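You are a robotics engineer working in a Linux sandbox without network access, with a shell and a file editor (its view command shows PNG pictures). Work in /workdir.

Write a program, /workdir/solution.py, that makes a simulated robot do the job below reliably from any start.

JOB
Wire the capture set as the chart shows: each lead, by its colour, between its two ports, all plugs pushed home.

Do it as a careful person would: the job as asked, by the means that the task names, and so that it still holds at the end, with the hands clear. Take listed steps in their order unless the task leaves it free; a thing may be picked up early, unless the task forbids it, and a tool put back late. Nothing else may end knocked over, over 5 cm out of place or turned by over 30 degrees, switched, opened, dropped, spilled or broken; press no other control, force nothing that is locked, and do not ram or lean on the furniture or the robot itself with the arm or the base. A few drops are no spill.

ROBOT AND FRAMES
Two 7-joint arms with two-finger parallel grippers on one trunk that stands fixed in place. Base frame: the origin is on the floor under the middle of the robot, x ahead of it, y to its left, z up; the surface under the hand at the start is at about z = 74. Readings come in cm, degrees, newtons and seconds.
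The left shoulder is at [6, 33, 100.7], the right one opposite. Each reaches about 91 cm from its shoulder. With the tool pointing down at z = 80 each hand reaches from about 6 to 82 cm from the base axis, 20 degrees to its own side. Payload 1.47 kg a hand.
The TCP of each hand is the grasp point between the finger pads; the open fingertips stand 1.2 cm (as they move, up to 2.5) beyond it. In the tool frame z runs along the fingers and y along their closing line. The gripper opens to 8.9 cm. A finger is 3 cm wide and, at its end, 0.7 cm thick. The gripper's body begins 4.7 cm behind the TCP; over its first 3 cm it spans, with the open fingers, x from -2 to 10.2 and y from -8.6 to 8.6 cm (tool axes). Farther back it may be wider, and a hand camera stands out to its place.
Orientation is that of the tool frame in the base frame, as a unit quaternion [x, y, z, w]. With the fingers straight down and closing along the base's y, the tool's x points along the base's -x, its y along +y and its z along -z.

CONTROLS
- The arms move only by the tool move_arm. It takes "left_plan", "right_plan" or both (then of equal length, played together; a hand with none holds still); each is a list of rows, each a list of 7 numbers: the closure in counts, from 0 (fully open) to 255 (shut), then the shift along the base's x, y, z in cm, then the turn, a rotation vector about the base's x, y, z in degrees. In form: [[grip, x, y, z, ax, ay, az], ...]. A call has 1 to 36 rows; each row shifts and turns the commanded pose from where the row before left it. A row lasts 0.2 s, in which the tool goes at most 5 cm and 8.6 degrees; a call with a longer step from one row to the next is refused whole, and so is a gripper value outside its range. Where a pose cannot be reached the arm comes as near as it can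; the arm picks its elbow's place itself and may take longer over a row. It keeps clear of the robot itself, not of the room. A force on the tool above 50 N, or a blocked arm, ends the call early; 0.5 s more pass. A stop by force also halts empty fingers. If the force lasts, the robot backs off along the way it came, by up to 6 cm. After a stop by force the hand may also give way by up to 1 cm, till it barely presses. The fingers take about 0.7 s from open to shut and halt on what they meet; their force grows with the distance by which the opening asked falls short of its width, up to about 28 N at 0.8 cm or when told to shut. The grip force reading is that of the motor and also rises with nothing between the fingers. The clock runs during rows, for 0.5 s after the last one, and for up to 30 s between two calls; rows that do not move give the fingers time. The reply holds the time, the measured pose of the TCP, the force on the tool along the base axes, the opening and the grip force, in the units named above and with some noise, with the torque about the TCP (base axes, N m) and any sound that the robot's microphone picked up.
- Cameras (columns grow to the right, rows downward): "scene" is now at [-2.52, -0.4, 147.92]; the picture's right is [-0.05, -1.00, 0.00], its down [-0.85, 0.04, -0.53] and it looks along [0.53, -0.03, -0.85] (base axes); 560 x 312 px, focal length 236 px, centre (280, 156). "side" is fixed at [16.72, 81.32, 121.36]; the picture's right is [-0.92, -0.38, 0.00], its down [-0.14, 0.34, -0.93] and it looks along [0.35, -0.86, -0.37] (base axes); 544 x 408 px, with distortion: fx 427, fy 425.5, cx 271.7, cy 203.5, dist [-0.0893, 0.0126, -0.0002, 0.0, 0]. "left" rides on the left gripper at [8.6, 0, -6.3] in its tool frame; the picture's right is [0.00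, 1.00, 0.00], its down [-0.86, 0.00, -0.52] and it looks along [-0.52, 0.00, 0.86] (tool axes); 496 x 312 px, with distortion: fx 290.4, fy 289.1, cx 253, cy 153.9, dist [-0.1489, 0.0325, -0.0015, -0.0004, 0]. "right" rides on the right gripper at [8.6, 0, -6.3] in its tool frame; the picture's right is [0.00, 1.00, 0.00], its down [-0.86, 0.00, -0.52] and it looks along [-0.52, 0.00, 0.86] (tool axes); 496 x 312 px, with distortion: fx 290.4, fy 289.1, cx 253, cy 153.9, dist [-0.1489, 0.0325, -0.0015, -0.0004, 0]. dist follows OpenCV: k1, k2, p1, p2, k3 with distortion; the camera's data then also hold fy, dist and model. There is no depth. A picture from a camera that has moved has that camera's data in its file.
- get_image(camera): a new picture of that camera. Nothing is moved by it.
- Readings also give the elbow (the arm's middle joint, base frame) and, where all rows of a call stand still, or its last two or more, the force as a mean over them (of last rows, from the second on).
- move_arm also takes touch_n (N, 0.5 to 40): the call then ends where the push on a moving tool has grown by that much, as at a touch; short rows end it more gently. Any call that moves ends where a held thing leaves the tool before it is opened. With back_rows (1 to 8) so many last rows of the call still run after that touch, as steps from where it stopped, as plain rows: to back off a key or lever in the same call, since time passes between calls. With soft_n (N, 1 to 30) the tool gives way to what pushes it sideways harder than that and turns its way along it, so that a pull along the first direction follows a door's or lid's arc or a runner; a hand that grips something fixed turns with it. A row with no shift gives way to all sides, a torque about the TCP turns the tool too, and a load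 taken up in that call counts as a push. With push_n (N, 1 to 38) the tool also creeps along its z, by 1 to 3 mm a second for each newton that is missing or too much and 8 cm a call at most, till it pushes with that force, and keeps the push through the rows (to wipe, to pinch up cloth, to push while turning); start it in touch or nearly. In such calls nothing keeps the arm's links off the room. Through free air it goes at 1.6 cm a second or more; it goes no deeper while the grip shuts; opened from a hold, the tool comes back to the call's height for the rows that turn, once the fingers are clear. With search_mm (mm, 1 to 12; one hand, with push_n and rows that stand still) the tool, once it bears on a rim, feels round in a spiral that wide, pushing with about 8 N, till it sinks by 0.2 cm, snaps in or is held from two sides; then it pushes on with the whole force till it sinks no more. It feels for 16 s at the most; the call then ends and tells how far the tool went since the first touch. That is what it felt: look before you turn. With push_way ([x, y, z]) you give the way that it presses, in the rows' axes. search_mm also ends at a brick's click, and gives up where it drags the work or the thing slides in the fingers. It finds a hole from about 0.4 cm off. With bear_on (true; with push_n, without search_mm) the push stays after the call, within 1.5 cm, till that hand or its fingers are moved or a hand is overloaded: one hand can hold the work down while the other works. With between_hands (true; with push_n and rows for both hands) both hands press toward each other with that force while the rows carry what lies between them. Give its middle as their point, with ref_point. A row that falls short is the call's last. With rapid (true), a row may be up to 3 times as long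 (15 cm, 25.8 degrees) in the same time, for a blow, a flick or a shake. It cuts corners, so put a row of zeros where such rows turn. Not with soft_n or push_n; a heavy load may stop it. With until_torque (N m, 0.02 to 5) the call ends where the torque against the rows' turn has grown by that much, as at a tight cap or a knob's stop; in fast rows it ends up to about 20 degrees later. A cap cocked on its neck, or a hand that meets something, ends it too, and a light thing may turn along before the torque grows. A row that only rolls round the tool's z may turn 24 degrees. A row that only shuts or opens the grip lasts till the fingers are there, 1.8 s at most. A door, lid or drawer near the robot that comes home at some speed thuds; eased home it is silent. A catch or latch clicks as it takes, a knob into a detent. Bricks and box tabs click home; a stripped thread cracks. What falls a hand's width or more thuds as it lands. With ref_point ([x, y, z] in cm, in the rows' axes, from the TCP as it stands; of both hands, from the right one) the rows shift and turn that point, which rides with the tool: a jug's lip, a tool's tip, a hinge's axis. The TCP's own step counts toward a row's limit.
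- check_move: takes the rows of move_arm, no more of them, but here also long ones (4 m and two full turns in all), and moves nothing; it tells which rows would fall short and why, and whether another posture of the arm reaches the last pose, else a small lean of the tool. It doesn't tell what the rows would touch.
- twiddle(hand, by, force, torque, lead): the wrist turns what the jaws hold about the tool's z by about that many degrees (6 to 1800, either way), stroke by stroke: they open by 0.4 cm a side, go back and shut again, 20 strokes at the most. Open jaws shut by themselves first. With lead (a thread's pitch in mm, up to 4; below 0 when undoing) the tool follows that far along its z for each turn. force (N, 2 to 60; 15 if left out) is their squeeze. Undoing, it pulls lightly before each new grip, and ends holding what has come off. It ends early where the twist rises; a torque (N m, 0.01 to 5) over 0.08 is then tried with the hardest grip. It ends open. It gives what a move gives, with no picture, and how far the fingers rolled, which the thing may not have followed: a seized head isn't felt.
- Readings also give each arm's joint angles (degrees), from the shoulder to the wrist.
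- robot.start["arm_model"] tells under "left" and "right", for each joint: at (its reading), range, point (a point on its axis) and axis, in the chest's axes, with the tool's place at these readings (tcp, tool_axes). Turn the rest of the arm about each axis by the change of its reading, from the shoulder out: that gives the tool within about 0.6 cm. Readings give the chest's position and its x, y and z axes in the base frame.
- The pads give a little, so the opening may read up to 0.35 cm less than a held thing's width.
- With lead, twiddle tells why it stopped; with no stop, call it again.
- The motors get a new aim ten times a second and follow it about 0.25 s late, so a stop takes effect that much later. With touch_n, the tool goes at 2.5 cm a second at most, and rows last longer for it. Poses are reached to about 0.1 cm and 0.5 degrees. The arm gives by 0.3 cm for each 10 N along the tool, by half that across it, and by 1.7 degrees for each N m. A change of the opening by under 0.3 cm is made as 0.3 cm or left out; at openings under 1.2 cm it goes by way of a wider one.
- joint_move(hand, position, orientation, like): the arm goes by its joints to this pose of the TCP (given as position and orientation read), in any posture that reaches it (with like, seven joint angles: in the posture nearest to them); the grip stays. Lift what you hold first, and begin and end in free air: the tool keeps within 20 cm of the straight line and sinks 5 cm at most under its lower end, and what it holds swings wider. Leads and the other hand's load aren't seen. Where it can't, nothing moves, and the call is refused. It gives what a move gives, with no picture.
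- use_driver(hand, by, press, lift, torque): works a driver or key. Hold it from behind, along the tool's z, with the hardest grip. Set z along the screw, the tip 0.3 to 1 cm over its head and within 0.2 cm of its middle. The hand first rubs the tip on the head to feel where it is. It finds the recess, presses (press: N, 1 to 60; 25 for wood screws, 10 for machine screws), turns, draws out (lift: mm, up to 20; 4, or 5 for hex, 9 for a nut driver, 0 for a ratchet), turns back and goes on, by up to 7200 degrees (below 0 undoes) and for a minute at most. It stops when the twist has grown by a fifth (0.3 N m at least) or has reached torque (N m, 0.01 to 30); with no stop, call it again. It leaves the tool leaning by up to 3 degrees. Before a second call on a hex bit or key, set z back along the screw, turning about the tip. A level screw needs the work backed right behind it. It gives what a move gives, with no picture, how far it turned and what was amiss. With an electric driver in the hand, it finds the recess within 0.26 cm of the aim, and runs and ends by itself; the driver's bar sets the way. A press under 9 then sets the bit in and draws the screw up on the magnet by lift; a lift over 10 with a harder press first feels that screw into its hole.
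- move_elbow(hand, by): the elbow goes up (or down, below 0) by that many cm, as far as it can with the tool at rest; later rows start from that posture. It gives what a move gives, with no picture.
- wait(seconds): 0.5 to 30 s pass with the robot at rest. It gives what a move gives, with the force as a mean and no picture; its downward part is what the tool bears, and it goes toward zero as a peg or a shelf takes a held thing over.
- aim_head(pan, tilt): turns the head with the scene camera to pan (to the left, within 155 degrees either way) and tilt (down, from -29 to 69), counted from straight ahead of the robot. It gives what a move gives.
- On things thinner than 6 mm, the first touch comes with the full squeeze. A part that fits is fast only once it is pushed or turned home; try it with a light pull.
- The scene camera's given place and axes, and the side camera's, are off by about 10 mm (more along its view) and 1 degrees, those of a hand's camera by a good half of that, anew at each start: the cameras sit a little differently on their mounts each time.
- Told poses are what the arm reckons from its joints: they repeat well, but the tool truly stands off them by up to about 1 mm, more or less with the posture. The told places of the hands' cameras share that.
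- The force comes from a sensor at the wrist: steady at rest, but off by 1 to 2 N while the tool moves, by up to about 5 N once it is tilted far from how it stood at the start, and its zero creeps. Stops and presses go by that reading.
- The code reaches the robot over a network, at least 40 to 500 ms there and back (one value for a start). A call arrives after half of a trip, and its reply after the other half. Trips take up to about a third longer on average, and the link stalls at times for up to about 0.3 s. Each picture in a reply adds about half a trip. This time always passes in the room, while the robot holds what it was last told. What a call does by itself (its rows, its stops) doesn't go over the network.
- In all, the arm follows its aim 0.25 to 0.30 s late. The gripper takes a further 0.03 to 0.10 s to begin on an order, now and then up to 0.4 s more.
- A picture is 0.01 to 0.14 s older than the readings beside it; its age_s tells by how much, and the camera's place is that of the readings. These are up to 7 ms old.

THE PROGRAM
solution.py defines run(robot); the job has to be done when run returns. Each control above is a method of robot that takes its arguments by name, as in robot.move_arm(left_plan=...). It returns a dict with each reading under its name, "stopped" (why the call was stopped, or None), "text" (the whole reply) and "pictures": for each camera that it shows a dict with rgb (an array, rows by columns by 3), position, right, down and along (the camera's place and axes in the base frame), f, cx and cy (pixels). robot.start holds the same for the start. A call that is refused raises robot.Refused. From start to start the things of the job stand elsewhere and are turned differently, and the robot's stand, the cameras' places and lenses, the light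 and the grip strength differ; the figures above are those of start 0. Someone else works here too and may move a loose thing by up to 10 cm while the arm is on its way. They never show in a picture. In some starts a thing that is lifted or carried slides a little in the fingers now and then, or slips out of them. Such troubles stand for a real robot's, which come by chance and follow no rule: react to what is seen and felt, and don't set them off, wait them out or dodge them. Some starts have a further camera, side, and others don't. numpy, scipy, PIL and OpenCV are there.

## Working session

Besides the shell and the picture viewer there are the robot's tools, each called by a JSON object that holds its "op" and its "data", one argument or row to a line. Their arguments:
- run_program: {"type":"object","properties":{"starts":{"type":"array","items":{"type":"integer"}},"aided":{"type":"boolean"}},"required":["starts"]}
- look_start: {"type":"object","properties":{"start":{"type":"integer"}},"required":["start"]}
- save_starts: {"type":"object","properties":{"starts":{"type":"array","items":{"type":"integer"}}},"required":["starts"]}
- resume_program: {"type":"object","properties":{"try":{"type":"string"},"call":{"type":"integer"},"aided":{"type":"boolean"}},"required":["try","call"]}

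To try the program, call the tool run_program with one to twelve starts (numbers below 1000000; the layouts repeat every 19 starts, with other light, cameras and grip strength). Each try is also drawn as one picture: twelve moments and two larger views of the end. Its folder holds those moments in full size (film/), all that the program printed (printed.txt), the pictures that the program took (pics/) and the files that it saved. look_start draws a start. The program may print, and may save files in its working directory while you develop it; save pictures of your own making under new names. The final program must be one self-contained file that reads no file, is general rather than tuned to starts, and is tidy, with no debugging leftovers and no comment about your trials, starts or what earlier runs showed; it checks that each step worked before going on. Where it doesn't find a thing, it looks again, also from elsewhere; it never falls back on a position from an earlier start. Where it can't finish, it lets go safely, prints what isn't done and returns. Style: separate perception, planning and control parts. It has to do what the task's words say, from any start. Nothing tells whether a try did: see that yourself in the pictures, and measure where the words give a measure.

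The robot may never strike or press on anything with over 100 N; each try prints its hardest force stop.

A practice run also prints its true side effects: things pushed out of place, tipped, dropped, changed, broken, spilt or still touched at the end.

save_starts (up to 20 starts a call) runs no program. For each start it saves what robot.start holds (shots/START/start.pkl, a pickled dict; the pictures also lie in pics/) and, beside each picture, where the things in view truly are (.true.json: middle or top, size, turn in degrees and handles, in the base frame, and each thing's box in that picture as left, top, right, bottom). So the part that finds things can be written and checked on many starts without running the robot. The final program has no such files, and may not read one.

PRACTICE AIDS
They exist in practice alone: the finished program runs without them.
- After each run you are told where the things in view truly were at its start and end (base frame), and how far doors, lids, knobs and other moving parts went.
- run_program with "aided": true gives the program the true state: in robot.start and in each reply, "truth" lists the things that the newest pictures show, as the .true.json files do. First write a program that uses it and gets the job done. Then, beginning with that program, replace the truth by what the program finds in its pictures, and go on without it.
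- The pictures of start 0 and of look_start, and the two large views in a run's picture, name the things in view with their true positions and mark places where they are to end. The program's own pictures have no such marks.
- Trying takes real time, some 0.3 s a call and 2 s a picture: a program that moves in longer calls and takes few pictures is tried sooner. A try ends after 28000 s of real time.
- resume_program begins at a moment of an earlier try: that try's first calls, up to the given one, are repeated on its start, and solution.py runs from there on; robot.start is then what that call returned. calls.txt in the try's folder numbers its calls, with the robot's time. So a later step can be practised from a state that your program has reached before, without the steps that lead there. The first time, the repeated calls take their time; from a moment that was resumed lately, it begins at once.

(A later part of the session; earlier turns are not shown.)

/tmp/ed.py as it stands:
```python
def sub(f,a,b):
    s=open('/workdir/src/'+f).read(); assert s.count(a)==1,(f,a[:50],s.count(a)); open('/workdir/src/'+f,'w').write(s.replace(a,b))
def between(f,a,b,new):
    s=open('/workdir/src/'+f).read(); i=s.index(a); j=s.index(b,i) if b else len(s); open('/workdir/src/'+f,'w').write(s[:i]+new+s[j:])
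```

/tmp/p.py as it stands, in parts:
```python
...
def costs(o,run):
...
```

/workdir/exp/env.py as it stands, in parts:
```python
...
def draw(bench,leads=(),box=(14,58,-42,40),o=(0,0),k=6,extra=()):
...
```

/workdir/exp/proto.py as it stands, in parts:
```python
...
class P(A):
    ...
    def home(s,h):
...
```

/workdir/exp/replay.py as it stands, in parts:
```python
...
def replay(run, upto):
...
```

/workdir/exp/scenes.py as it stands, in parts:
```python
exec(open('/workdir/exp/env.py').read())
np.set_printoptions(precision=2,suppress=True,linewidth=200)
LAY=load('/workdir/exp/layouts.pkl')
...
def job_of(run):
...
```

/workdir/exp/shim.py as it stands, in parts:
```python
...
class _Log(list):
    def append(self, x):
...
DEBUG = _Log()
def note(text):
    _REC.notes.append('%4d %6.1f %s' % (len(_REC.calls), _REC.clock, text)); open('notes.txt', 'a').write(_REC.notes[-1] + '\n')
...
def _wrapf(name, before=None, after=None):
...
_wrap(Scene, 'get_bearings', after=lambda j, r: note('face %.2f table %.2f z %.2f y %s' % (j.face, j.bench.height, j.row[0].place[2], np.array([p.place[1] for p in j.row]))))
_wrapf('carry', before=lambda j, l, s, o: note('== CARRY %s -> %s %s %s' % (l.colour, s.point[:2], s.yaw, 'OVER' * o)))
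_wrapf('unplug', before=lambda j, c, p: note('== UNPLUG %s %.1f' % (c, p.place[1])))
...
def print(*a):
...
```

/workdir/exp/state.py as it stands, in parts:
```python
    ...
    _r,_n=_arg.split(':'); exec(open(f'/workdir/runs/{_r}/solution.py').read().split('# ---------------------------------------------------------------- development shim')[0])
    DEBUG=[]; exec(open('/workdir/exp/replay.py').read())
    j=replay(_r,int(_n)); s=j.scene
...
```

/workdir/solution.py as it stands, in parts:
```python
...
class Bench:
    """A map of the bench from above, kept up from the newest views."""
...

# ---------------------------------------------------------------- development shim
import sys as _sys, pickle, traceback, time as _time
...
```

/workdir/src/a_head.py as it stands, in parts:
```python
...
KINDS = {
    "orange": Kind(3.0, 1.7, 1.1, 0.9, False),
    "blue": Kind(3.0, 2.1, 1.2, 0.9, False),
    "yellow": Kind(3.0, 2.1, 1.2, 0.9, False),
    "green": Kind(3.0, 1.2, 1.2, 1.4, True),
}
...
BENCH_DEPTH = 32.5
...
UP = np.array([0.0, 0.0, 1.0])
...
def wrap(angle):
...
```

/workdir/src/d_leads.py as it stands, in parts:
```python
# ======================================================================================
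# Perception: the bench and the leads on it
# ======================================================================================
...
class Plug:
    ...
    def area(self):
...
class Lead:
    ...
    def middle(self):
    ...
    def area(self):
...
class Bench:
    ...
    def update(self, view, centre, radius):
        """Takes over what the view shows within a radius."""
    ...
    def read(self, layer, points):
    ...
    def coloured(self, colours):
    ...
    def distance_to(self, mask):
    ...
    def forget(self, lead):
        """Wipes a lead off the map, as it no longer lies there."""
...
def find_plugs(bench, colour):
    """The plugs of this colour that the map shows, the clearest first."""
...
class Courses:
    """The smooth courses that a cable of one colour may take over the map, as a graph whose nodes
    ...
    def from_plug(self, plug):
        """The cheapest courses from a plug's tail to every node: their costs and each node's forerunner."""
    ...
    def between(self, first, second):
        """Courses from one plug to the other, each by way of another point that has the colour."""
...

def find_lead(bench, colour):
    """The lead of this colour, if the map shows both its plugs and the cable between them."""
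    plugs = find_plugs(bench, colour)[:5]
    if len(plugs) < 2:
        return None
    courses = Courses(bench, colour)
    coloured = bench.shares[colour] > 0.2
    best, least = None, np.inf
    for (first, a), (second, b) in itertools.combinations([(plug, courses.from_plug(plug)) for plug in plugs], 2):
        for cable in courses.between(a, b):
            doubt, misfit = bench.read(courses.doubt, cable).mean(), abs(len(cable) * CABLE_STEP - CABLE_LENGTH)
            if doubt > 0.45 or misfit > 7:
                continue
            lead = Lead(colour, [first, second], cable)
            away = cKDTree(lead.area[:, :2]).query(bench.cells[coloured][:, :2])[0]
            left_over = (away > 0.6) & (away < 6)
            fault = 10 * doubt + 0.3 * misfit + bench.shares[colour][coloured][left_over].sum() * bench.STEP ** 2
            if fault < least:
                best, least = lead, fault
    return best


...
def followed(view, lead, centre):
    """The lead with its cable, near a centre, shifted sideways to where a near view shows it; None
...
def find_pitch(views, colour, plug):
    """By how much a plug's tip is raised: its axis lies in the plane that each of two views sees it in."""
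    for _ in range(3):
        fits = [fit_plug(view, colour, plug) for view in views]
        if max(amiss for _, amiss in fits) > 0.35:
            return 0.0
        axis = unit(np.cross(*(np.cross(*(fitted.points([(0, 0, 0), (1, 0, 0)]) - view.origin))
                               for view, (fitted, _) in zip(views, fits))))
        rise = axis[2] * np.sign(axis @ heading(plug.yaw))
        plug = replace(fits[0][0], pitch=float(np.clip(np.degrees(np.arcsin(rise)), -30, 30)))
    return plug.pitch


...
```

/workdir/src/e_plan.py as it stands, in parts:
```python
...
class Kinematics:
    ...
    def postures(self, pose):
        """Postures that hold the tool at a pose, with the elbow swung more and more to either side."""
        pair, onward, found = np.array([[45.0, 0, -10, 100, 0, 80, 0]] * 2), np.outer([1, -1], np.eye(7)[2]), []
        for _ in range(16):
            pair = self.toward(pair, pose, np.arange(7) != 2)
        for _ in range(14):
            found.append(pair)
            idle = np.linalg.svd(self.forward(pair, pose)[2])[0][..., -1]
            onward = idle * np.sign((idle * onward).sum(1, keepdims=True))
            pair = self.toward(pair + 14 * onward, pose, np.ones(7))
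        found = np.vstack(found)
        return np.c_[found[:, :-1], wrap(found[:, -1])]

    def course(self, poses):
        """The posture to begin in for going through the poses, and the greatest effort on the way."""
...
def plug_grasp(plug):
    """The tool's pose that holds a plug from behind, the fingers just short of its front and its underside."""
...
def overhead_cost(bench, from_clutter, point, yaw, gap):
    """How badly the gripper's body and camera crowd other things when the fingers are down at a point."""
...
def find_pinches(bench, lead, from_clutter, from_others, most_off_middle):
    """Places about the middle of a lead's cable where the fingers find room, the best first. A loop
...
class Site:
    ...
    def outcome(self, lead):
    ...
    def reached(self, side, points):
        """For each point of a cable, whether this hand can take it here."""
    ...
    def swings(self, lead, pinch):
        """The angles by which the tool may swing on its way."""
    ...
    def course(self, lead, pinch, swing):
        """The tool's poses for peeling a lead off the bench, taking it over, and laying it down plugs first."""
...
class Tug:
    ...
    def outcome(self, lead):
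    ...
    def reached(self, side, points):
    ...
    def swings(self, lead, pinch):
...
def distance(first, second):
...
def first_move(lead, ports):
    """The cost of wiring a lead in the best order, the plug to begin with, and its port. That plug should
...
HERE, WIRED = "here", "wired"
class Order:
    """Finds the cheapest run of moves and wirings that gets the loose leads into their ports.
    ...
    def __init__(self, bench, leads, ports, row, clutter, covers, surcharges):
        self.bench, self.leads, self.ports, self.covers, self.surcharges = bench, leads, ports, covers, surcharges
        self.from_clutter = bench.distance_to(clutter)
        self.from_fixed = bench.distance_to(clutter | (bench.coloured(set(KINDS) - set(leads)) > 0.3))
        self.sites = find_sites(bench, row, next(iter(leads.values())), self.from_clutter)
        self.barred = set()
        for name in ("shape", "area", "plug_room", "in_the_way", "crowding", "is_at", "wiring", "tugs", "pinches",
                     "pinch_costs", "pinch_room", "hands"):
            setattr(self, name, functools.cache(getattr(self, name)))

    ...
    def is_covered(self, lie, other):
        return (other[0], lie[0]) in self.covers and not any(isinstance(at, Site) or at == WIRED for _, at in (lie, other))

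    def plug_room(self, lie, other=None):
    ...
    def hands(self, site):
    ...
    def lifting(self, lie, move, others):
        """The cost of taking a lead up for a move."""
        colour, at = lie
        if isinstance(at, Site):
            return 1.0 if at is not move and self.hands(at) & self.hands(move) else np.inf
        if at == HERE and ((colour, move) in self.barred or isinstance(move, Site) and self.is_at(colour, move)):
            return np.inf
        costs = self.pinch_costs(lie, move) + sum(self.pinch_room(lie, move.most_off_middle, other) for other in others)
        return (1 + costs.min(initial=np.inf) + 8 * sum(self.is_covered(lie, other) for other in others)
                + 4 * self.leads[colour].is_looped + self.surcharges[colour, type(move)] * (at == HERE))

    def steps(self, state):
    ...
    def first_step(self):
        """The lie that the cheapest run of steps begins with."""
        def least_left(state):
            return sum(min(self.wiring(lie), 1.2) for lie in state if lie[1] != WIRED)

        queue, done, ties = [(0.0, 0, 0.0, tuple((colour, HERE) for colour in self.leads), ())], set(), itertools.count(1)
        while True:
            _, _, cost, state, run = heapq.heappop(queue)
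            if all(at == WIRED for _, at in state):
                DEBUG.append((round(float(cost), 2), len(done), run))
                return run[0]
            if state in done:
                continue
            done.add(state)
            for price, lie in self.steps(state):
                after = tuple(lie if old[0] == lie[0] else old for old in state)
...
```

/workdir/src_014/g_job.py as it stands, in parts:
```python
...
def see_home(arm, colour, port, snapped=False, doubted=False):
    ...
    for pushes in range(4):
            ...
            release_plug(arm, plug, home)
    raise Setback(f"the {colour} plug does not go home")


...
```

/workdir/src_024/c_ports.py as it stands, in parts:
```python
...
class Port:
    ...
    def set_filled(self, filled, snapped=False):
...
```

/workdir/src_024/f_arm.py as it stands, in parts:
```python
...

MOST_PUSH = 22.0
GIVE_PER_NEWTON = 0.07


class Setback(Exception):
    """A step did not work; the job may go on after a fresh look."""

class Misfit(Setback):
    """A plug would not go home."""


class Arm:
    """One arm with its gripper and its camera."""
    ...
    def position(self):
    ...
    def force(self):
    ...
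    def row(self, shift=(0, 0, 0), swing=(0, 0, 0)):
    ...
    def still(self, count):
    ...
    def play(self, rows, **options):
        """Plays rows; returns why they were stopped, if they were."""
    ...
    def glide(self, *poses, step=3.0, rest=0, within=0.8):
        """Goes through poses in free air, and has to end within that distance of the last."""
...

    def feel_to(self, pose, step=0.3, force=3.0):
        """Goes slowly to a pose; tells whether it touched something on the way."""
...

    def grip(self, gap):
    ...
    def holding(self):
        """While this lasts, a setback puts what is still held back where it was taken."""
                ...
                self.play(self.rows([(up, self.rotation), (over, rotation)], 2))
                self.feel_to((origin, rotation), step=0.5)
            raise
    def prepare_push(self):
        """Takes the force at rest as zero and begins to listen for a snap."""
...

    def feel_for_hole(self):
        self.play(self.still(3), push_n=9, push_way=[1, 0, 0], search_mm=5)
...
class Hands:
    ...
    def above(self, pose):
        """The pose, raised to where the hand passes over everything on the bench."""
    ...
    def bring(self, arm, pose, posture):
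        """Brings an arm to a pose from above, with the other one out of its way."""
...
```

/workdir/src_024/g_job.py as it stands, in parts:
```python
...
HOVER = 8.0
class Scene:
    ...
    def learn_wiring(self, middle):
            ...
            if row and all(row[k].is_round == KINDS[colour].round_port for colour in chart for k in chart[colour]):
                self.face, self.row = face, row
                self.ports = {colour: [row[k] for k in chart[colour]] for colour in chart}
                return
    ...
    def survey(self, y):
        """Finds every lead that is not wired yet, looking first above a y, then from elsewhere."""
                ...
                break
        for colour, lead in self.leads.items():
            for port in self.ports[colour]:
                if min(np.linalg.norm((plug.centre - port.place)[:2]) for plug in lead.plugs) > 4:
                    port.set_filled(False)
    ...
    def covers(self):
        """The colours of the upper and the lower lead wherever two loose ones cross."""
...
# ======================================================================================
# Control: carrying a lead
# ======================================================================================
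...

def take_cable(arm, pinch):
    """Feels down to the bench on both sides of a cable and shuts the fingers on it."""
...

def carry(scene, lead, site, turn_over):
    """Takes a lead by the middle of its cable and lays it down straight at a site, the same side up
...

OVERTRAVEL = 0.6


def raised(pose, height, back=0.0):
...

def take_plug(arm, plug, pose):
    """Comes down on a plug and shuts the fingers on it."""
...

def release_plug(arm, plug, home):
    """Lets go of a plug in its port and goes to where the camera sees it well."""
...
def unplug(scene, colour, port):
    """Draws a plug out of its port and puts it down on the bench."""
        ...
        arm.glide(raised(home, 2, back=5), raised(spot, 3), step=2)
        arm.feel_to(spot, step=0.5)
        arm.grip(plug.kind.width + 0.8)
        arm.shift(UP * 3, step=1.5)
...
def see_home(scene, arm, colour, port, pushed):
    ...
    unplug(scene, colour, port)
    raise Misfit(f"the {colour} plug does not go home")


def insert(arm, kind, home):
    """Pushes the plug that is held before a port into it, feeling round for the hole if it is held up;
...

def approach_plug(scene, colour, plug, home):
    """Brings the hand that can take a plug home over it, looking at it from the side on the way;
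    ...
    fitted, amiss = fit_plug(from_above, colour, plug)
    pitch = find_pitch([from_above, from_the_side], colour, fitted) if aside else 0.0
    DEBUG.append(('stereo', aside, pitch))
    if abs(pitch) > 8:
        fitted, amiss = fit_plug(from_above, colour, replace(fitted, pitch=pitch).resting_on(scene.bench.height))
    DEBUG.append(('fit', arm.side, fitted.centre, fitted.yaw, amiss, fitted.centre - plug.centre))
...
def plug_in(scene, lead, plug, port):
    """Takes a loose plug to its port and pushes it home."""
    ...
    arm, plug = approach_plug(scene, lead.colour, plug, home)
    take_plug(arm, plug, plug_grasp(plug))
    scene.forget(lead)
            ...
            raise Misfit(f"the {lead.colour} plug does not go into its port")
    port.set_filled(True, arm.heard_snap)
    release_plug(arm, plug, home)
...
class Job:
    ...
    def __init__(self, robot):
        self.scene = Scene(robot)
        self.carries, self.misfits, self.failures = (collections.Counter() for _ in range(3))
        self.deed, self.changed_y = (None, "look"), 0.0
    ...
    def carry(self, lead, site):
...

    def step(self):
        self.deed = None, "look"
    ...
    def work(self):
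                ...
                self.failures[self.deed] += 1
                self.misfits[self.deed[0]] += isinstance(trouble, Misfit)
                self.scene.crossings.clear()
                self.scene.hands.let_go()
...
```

```bash
cd /workdir && cat > /tmp/e2.py <<'E'
exec(open('/tmp/ed.py').read())
sub('e_plan.py','''        return (other[0], lie[0]) in self.covers and not any(isinstance(at, Site) or at == WIRED for _, at in (lie, other))
''','''        if (other[0], lie[0]) not in self.covers or any(isinstance(at, Site) or at == WIRED for _, at in (lie, other)):
            return False
        return distance(self.area(lie), self.area(other)) < 0.5
''')
sub('e_plan.py','''        return (1 + costs.min(initial=np.inf) + 8 * sum(self.is_covered(lie, other) for other in others)
                + 4 * self.leads[colour].is_looped + self.surcharges[colour, type(move)] * (at == HERE))
''','''        tangle = 2 * sum(self.is_covered(lie, other) for other in others) + self.leads[colour].is_looped
        return (1 + costs.min(initial=np.inf) + (4 if isinstance(move, Site) else 2) * tangle
                + self.surcharges[colour, type(move)] * (at == HERE))
''')
sub('e_plan.py','''("shape", "area", "plug_room", "in_the_way", "crowding", "is_at", "wiring", "tugs", "pinches",
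                     "pinch_costs", "pinch_room", "hands"):''','''("shape", "area", "tugs", "is_covered", "plug_room", "in_the_way", "wiring", "crowding", "is_at",
                     "hands", "pinches", "pinch_costs", "pinch_room"):''')

# ---- arm
sub('f_arm.py','''MOST_PUSH = 22.0
GIVE_PER_NEWTON = 0.07
''','''MOST_PUSH = 20.0
''')
sub('f_arm.py','''

class Misfit(Setback):
    """A plug would not go home."""
''','')
sub('f_arm.py','def feel_to(self, pose, step=0.3, force=3.0):','def feel_to(self, pose, step=0.2, force=3.0):')
sub('f_arm.py','self.feel_to((origin, rotation), step=0.5)','self.feel_to((origin, rotation), step=0.3)')
between('f_arm.py','        for _ in range(16):\n            ahead, sideways','    def feel_for_hole','''        aim = self.position
        for _ in range(16):
            shift = np.r_[np.clip(0.08 * (MOST_PUSH + 2 + self.force[0]), 0.1, 0.35), 0.05 * self.force[1:]]
            stopped = self.play([self.row(shift)] + self.still(2))
            aim, x, push = aim + shift, self.position[0], -self.force[0]
            DEBUG.append(('   step', self.position - [farthest - 0.6, 0, 0], self.force.round(), self.heard_snap))
            if stopped or self.heard_snap or x > farthest or push > (MOST_PUSH if x > rim else MOST_PUSH / 2):
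                break
        self.play(([] if stopped else [self.row(self.position - aim)]) + self.still(2))
        DEBUG.append(('   eased', self.force.round()))

''')

# ---- job
sub('g_job.py','''                self.face, self.row = face, row
''','''                self.face, self.row, self.bench.front = face, row, face - BENCH_DEPTH
''')
between('g_job.py','''# Control: carrying a lead''','def take_cable','''# Control: moving a lead
# ======================================================================================

Way = collections.namedtuple("Way", "cost arm pinch course posture")


def choose_way(scene, lead, move, arms):
    """The best way for one of these arms to make a move with a lead; None if there is none."""
    clutter, options, best = scene.clutter, [], None
    from_clutter = scene.bench.distance_to(clutter)
    from_others = scene.bench.distance_to(clutter | (scene.bench.coloured(set(KINDS) - {lead.colour}) > 0.3))
    for pinch in find_pinches(scene.bench, lead, from_clutter, from_others, move.most_off_middle):
        alike = any(abs(wrap(pinch.yaw - other.yaw)) < 90 and np.linalg.norm(pinch.point - other.point) < 0.8
                    for other in options)
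        if not alike and any(move.reached(arm.side, pinch.point) for arm in arms):
            options.append(pinch)
    for pinch, arm in itertools.product(options[:24], arms):
        for swing in move.swings(lead, pinch) if move.reached(arm.side, pinch.point) else []:
            peel, over, lay = course = move.course(lead, pinch, swing)
            cost = (pinch.cost + abs(swing) / 300 + 0.2 * arm.parked
                    + overhead_cost(scene.bench, from_clutter, lay[-1][0], pinch.yaw + swing, pinch.gap))
            if cost < (best.cost if best else 10):
                down = pinch.pose(0)
                posture, effort = arm.kinematics.course([scene.hands.above(down), down, peel[-1], *over, *lay[::3]])
                if effort < 100 and not (best and best.cost < cost + effort / 40):
                    best = Way(cost + effort / 40, arm, pinch, course, posture)
    return best


''')
between('g_job.py','def carry(scene, lead, site, turn_over):','''# ======================================================================================
# Control: plugging in''','''def move_lead(scene, lead, move, way):
    """Looks at a lead's cable from near by, takes it, and brings the lead to lie as the move has it."""
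    arm = way.arm
    for _ in range(3):
        seen_from = way.pinch
        scene.hands.bring(arm, seen_from.pose(HOVER), way.posture)
        view = arm.view()
        scene.bench.update(view, seen_from.point, 5.5)
        lead = followed(view, lead, seen_from.point)
        if not lead:
            raise Setback("the lead is not where it was seen")
        scene.leads[lead.colour] = lead
        way = choose_way(scene, lead, move, [arm])
        if not way:
            raise Setback("the fingers find no room at the cable")
        if np.linalg.norm(way.pinch.point - seen_from.point) < 2.5 and abs(wrap(way.pinch.yaw - seen_from.yaw)) < 50:
            break
    else:
        raise Setback("there is no steady place to take the cable")
    DEBUG.append(('pinch', arm.side, way.pinch.point, way.pinch.yaw, way.pinch.gap, way.pinch.off_middle, float(way.pinch.cost)))
    scene.hands.bring(arm, way.pinch.pose(HOVER), way.posture)
    take_cable(arm, way.pinch)
    scene.forget(lead)
    peel, over, lay = way.course
    with arm.holding():
        arm.glide(*peel, step=2, within=4)
        arm.glide(*over, step=2, rest=4, within=4)
    arm.glide(*lay, step=1.5, within=2)
    arm.grip(2.2)
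    arm.shift(UP * 3, step=1.5)


''')
sub('g_job.py','''OVERTRAVEL = 0.6
''','''OVERTRAVEL = 0.6
INSERTION_TILTS = (1, 4.5, -2.5, 8)
''')
between('g_job.py','def take_plug(','def release_plug','''def tilted(pose, pivot, angle):
    """A pose that faces along x, turned nose up about a point."""
    turn = Rotation.from_euler("y", -angle, degrees=True)
    return pivot + turn.apply(pose[0] - pivot), turn * pose[1]


def take_plug(arm, plug, pose):
    """Comes down on a plug and shuts the fingers on it. Returns by how much the grasp is higher than
    meant, as it is where a finger comes to rest on a cable."""
    arm.glide(raised(pose, 2), step=2)
    if arm.feel_to(pose, step=0.25, force=4):
        arm.shift(UP * 0.06)
    high = arm.position[2] - pose[0][2]
    if high > 0.5:
        raise Setback("the fingers met something beside the plug")
    arm.grip(0)
    DEBUG.append(('gap', arm.gap, high))
    if abs(arm.gap - plug.kind.width) > 0.22:
        raise Setback("the fingers did not get the plug squarely")
    return high


''')
sub('g_job.py','        arm.feel_to(spot, step=0.5)\n','        arm.feel_to(spot)\n')
sub('g_job.py','raise Misfit(f"the {colour} plug does not go home")','raise Setback(f"the {colour} plug does not go home")')
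between('g_job.py','def insert(arm','def approach_plug','''def insert(arm, kind, port, home):
    """Pushes the plug that is held before a port into it until it snaps in, and tells whether it did.
    A plug that is held up at the rim feels round for the hole; one that jams inside is drawn back and
    tried again with its tip raised or lowered."""
    for tilt in INSERTION_TILTS:
        pose = tilted(home, port.place, tilt)
        arm.feel_to(raised(pose, 0, back=kind.tip + 0.4), step=0.3, force=6)
        farthest, rim = pose[0][0] + OVERTRAVEL, pose[0][0] - kind.tip + 0.1
        DEBUG.append(('tilt', tilt, pose[0]))
        arm.prepare_push()
        arm.push(farthest, rim)
        if not arm.heard_snap and arm.position[0] < rim + 0.15:
            arm.feel_for_hole()
            arm.push(farthest)
        if arm.heard_snap:
            return True
        arm.shift([-kind.tip - 1, 0, 0], step=0.5)
    return False


''')
sub('g_job.py','''    pitch = find_pitch([from_above, from_the_side], colour, fitted) if aside else 0.0
    DEBUG.append(('stereo', aside, pitch))
    if abs(pitch) > 8:
''','''    pitch = find_pitch([from_above, from_the_side], colour, fitted) if aside else 0.0
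    DEBUG.append(('stereo', aside, pitch))
    if pitch:
''')
sub('d_leads.py','''    """By how much a plug's tip is raised: its axis lies in the plane that each of two views sees it in."""
''','''    """By how much a plug's tip is raised: its axis lies in the plane that each of two views sees it in.
    A plug that seems about level is taken to be so."""
''')
sub('d_leads.py','''    return plug.pitch
''','''    return 0.0 if -0.5 < plug.pitch < 7.5 else plug.pitch - 1.5
''')
between('g_job.py','    take_plug(arm, plug, plug_grasp(plug))','    port.set_filled(True','''    held_home = raised(home, take_plug(arm, plug, plug_grasp(plug)))
    scene.forget(lead)
    with arm.holding():
        arm.glide(raised(arm.pose, 1, back=0.7), raised(arm.pose, 7, back=1),
                  raised(held_home, 5, back=plug.kind.tip + 2.9), step=2)
        arm.glide(raised(held_home, 0, back=plug.kind.tip + 1.4), step=1.5)
        if not insert(arm, plug.kind, port, held_home):
            raise Setback(f"the {lead.colour} plug does not go into its port")
''')
sub('g_job.py','port.set_filled(True, arm.heard_snap)','port.set_filled(True, snapped=True)')
between('g_job.py','''        self.carries, self.misfits''','''    def step(self):''','''        self.moves, self.failures = collections.Counter(), collections.Counter()
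        self.deed, self.changed_y = (None, "look"), 0.0
        self.done = False

    def surcharges(self):
        """What makes deeds dearer: that they have failed, or that a lead has often been moved that way."""
        dearer = collections.Counter({deed: count ** 2 for deed, count in self.failures.items()})
        dearer.update({deed: 0.8 * (count - 1) for deed, count in self.moves.items()})
        return dearer

    def wire(self, lead, plug, port):
        self.deed, self.changed_y = (lead.colour, "wire"), lead.middle[1]
        plug_in(self.scene, lead, plug, port)

    def move(self, lead, move, way):
        self.deed, self.changed_y = (lead.colour, type(move)), lead.middle[1]
        move_lead(self.scene, lead, move, way)
        self.changed_y = move.outcome(lead).area[:, 1].mean()
        self.moves[self.deed] += 1
        for deed in ("wire", Site, Tug):
            del self.failures[lead.colour, deed]

    def finish(self, colour, filled, empty):
        """Wires the second plug of a lead; where that can't be done, takes the first one out again."""
        lead = self.scene.leads.get(colour)
        if lead and self.failures[colour, "wire"] < 3:
            self.wire(lead, max(lead.plugs, key=lambda plug: np.linalg.norm(plug.centre - filled.place)), empty)
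        else:
            self.deed, self.changed_y = (colour, "unplug"), filled.place[1]
            unplug(self.scene, colour, filled)

    def work_on_leads(self):
        """Finishes a lead that is half wired, or else does the first step of the cheapest order."""
        scene = self.scene
        scene.survey(self.changed_y)
        for colour in scene.unwired:
            empty, other = sorted(scene.ports[colour], key=lambda port: port.filled)
            if other.filled:
                return self.finish(colour, other, empty)
        if not scene.leads:
            raise Setback("no loose lead is to be seen")
        order = Order(scene.bench, scene.leads, scene.ports, scene.row, scene.clutter, scene.covers(), self.surcharges())
        while True:
            colour, move = order.first_step()
            lead = scene.leads[colour]
            if move == WIRED:
                return self.wire(lead, *first_move(lead, scene.ports[colour])[1:])
            way = choose_way(scene, lead, move, scene.hands.arms)
            if way:
                return self.move(lead, move, way)
            DEBUG.append(('barred', colour, move))
            order.barred.add((colour, move))

''')
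sub('g_job.py','''                self.misfits[self.deed[0]] += isinstance(trouble, Misfit)
''','')
sub('e_plan.py','DEBUG.append((round(float(cost), 2), len(done), run))','DEBUG.append((round(float(cost), 2), len(done), " ".join(map(_show, run))))')
s=open('/workdir/exp/shim.py').read()
s=s.replace("""_wrapf('carry', before=lambda j, l, s, o: note('== CARRY %s -> %s %s %s' % (l.colour, s.point[:2], s.yaw, 'OVER' * o)))""","""_wrapf('move_lead', before=lambda j, l, m, w: note('== MOVE %s' % _show((l.colour, m))))""")
show='''def _show(l):
    c, a = l
    return c[0].upper() if a == WIRED else (c[0] + '@%d,%d,%d' % (*a.point[:2].round(), a.yaw) if isinstance(a, Site) else c[0] + '~%d,%d' % (a.turn, a.shift[0]))
'''
s=s.replace('def note(text):',show+'def note(text):')
open('/workdir/exp/shim.py','w').write(s)
open('/workdir/exp/env.py','a').write(show)
E
python3 /tmp/e2.py; cat > /tmp/t1.py <<'E'
exec(open('/workdir/exp/scenes.py').read())
show=_show
for run in LAY:
    j=job_of(run); sc=j.scene; sc.bench.front=sc.face-BENCH_DEPTH; t1=time.time()
    o=Order(sc.bench,sc.leads,sc.ports,sc.row,sc.clutter,set().union(*sc.crossings.values()),collections.Counter())
    while True:
        c,m=o.first_step(); d=DEBUG[-1]; t2=time.time()
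        w=None if m==WIRED else choose_way(sc,sc.leads[c],m,sc.hands.arms)
        print('L%d'%(int(run.split('t')[-1])%19),*d,'%.1fs %.1fs'%(t2-t1,time.time()-t2),w and (w.arm.side,w.pinch.off_middle,round(float(w.cost),2)),flush=True)
        if w or m==WIRED: break
        o.barred.add((c,m))
E
python3 /tmp/t1.py
```

```text
L0 19.03 5987 o@32,-22,-90 y@27,1,0 Y G o@27,17,0 O b@27,17,0 B 6.3s 0.6s ('right', 2.25, 1.03)
L2 12.56 700 y@27,-53,90 b@22,9,0 B G o@22,3,0 O y@22,-7,0 Y 7.2s 0.3s ('right', 0.25, 0.52)
L4 16.78 10431 b@22,-8,0 g@27,-17,-90 o@22,12,0 Y O b@22,12,0 B g@22,2,0 G 15.9s 0.3s ('right', 0.25, 0.07)
L5 10.7 3597 g@27,-17,-90 o@22,20,0 y~16,4 y@22,4,0 O Y b@22,12,0 B g@22,2,0 G 10.4s 0.7s ('right', 0.0, 1.21)
L7 11.57 3116 g@36,-17,-90 y@32,14,0 o@32,28,0 Y o@32,24,0 O b@32,22,0 g@32,2,0 G B 7.9s 0.2s None
L7 11.57 2890 g@36,-34,90 y@32,14,0 o@32,28,0 Y o@32,24,0 O b@32,22,0 g@32,2,0 G B 9.8s 0.2s None
L7 11.57 2691 g@36,-38,90 y@32,14,0 o@32,28,0 Y o@32,24,0 O b@32,22,0 g@32,2,0 G B 11.5s 0.2s None
L7 11.57 2465 g@36,-43,90 y@32,14,0 o@32,28,0 Y o@32,24,0 O b@32,22,0 g@32,2,0 G B 12.9s 0.2s None
L7 11.8 2735 g@36,-13,-90 y@32,14,0 o@32,28,0 Y o@32,24,0 O b@32,22,0 g@32,2,0 G B 15.3s 0.2s None
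L7 12.87 5452 b@36,-17,-90 g@32,-8,0 y@32,14,0 o@32,28,0 Y o@32,24,0 O b@32,12,0 B g@32,2,0 G 20.6s 0.5s ('right', 1.75, 0.96)
L10 11.15 1732 g@22,-11,0 b~16,4 y@27,-58,90 O b@22,7,0 G B y@22,-7,0 Y 14.6s 0.3s ('left', 1.5, 3.01)
L11 10.85 2080 y@37,-36,-90 b@32,5,0 G B o@32,-1,0 O y@32,-11,0 Y 8.5s 0.4s ('right', 0.75, 0.7)
L12 11.93 1944 g@30,-22,-90 y@27,-48,90 b~30,0 o@22,19,0 O b@22,7,0 B y@22,-1,0 Y g@22,-3,0 G 10.0s 0.3s ('right', 2.25, 1.55)
L14 17.8 1786 o~-30,0 o@30,-23,-90 b@26,-53,90 y@22,-6,0 Y G o@22,16,0 O b@22,12,0 B 8.3s 0.3s ('right', 10.25, 2.02)
L15 6.03 475 y@32,-15,-90 o@27,19,0 O b@27,17,0 G B y@27,3,0 Y 3.3s 0.3s ('right', 0.25, 0.73)
L16 8.36 1525 y@27,-3,0 g@32,-22,-90 o@27,15,0 O b@27,13,0 B Y g@27,-7,0 G 5.9s 0.3s ('left', 1.25, 0.6)
L18 17.17 3931 o~30,0 y~-30,0 y@37,-17,-90 b@32,24,0 g@32,-8,0 b@32,20,0 B o@32,14,0 G O y@32,4,0 Y 18.6s 0.3s ('left', 7.25, 1.85)
L1 7.45 793 g@32,-47,90 o@27,14,0 y@27,0,0 O b@27,18,0 B Y g@27,-2,0 G 3.8s 0.3s ('right', 0.0, 0.4)
L8 10.12 1146 b@26,-52,90 o@30,-24,-90 y@22,-10,0 Y g@22,-12,0 o@22,10,0 O b@22,8,0 G B 4.3s 0.3s ('right', 0.0, 0.62)
```

```bash
cd /workdir && cat > /tmp/e3.py <<'E'
exec(open('/tmp/ed.py').read())
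between('d_leads.py','def find_lead(bench, colour):','        for cable in courses.between(a, b):','''def find_lead(bench, colour, heaped=False):
    """The lead of this colour, if the map shows both its plugs and the cable between them. With
    heaped, one plug may lie on the other."""
    plugs = find_plugs(bench, colour)[:5]
    if len(plugs) < 2 - heaped:
        return None
    courses = Courses(bench, colour)
    coloured = bench.shares[colour] > 0.2
    pairs = itertools.combinations_with_replacement if heaped else itertools.combinations
    best, least = None, np.inf
    for (first, a), (second, b) in pairs([(plug, courses.from_plug(plug)) for plug in plugs], 2):
''')
sub('g_job.py','''        for colour, lead in self.leads.items():
            for port in self.ports[colour]:
''','''        for colour in found.keys() - self.leads.keys():
            if not any(port.filled for port in self.ports[colour]) and (lead := find_lead(self.bench, colour, heaped=True)):
                self.leads[colour] = lead
        for colour, lead in self.leads.items():
            for port in self.ports[colour]:
''')
E
python3 /tmp/e3.py; ./build.sh; for r in 24 29 37; do grep -E "no loose" runs/024_start$r/notes.txt | head -2; done; cat exp/replay.py
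```

```text
2024 solution.py
 813 1382.6 !! Setback: no loose lead is to be seen.
 849 1432.1 !! Setback: no loose lead is to be seen.
class Stop(BaseException): pass
class Replay:
    class Refused(Exception): pass
    def __init__(s, run, upto):
        s.start, s.calls = load(f'/workdir/runs/{run}/record.pkl'); s.k = 0; s.upto = upto
    def __getattr__(s, name):
        def call(**kw):
            if s.k >= min(s.upto, len(s.calls)): raise Stop
            n, k, r = s.calls[s.k]
            if n != name: print('diverged at', s.k + 1, n, name); raise Stop
            s.k += 1
            if isinstance(r, str): raise s.Refused(r)
            return r
        return call
def replay(run, upto):
    r = Replay(run, upto); j = Job(r)
    try: j.work()
    except Stop: pass
    j.rec = r
    return j
```

```bash
cd /workdir && grep -l "no loose" runs/02[04]*/notes.txt; cat > /tmp/t4.py <<'E'
import sys,pickle
def load(f): return pickle.load(open(f,'rb'))
r=sys.argv[1]
exec(open(f'/workdir/runs/{r}/solution.py').read().split('# ---------------------------------------------------------------- development shim')[0])
DEBUG=[]; exec(open('/workdir/exp/replay.py').read())
j=replay(r,int(sys.argv[2])); b=j.scene.bench
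pickle.dump((b.shares,b.bare,b.height,j.scene.unwired),open('/tmp/heap.pkl','wb'))
E
R=$(grep -l "no loose" runs/024*/notes.txt | head -1 | cut -d/ -f2); time python3 /tmp/t4.py $R 812; python3 - <<'E'
exec(open('/workdir/exp/scenes.py').read())
sh,bare,h,un=load('/tmp/heap.pkl'); b=Bench(h); b.shares=sh; b.bare=bare
L=[find_lead(b,c,True) for c in un]; print(un,[l and [(p.centre,p.yaw) for p in l.plugs] for l in L])
cv2.imwrite('/workdir/v/a.png',draw(b,L,k=8,box=(14,58,-42,30)))
E
```

```text
runs/024_start29/notes.txt
Setback: the fingers did not get the cable alone.
Setback: the fingers did not get the cable alone.
Setback: the fingers met something beside the plug.
Setback: the fingers met something beside the plug.
Setback: the fingers met something beside the plug.
['blue'] [[(array([ 27.1, -42.2,  74.5]), 90), (array([ 27.1, -42.2,  74.5]), 90)]]
real	1m34.466s
user	1m41.040s
sys	0m0.950s
```

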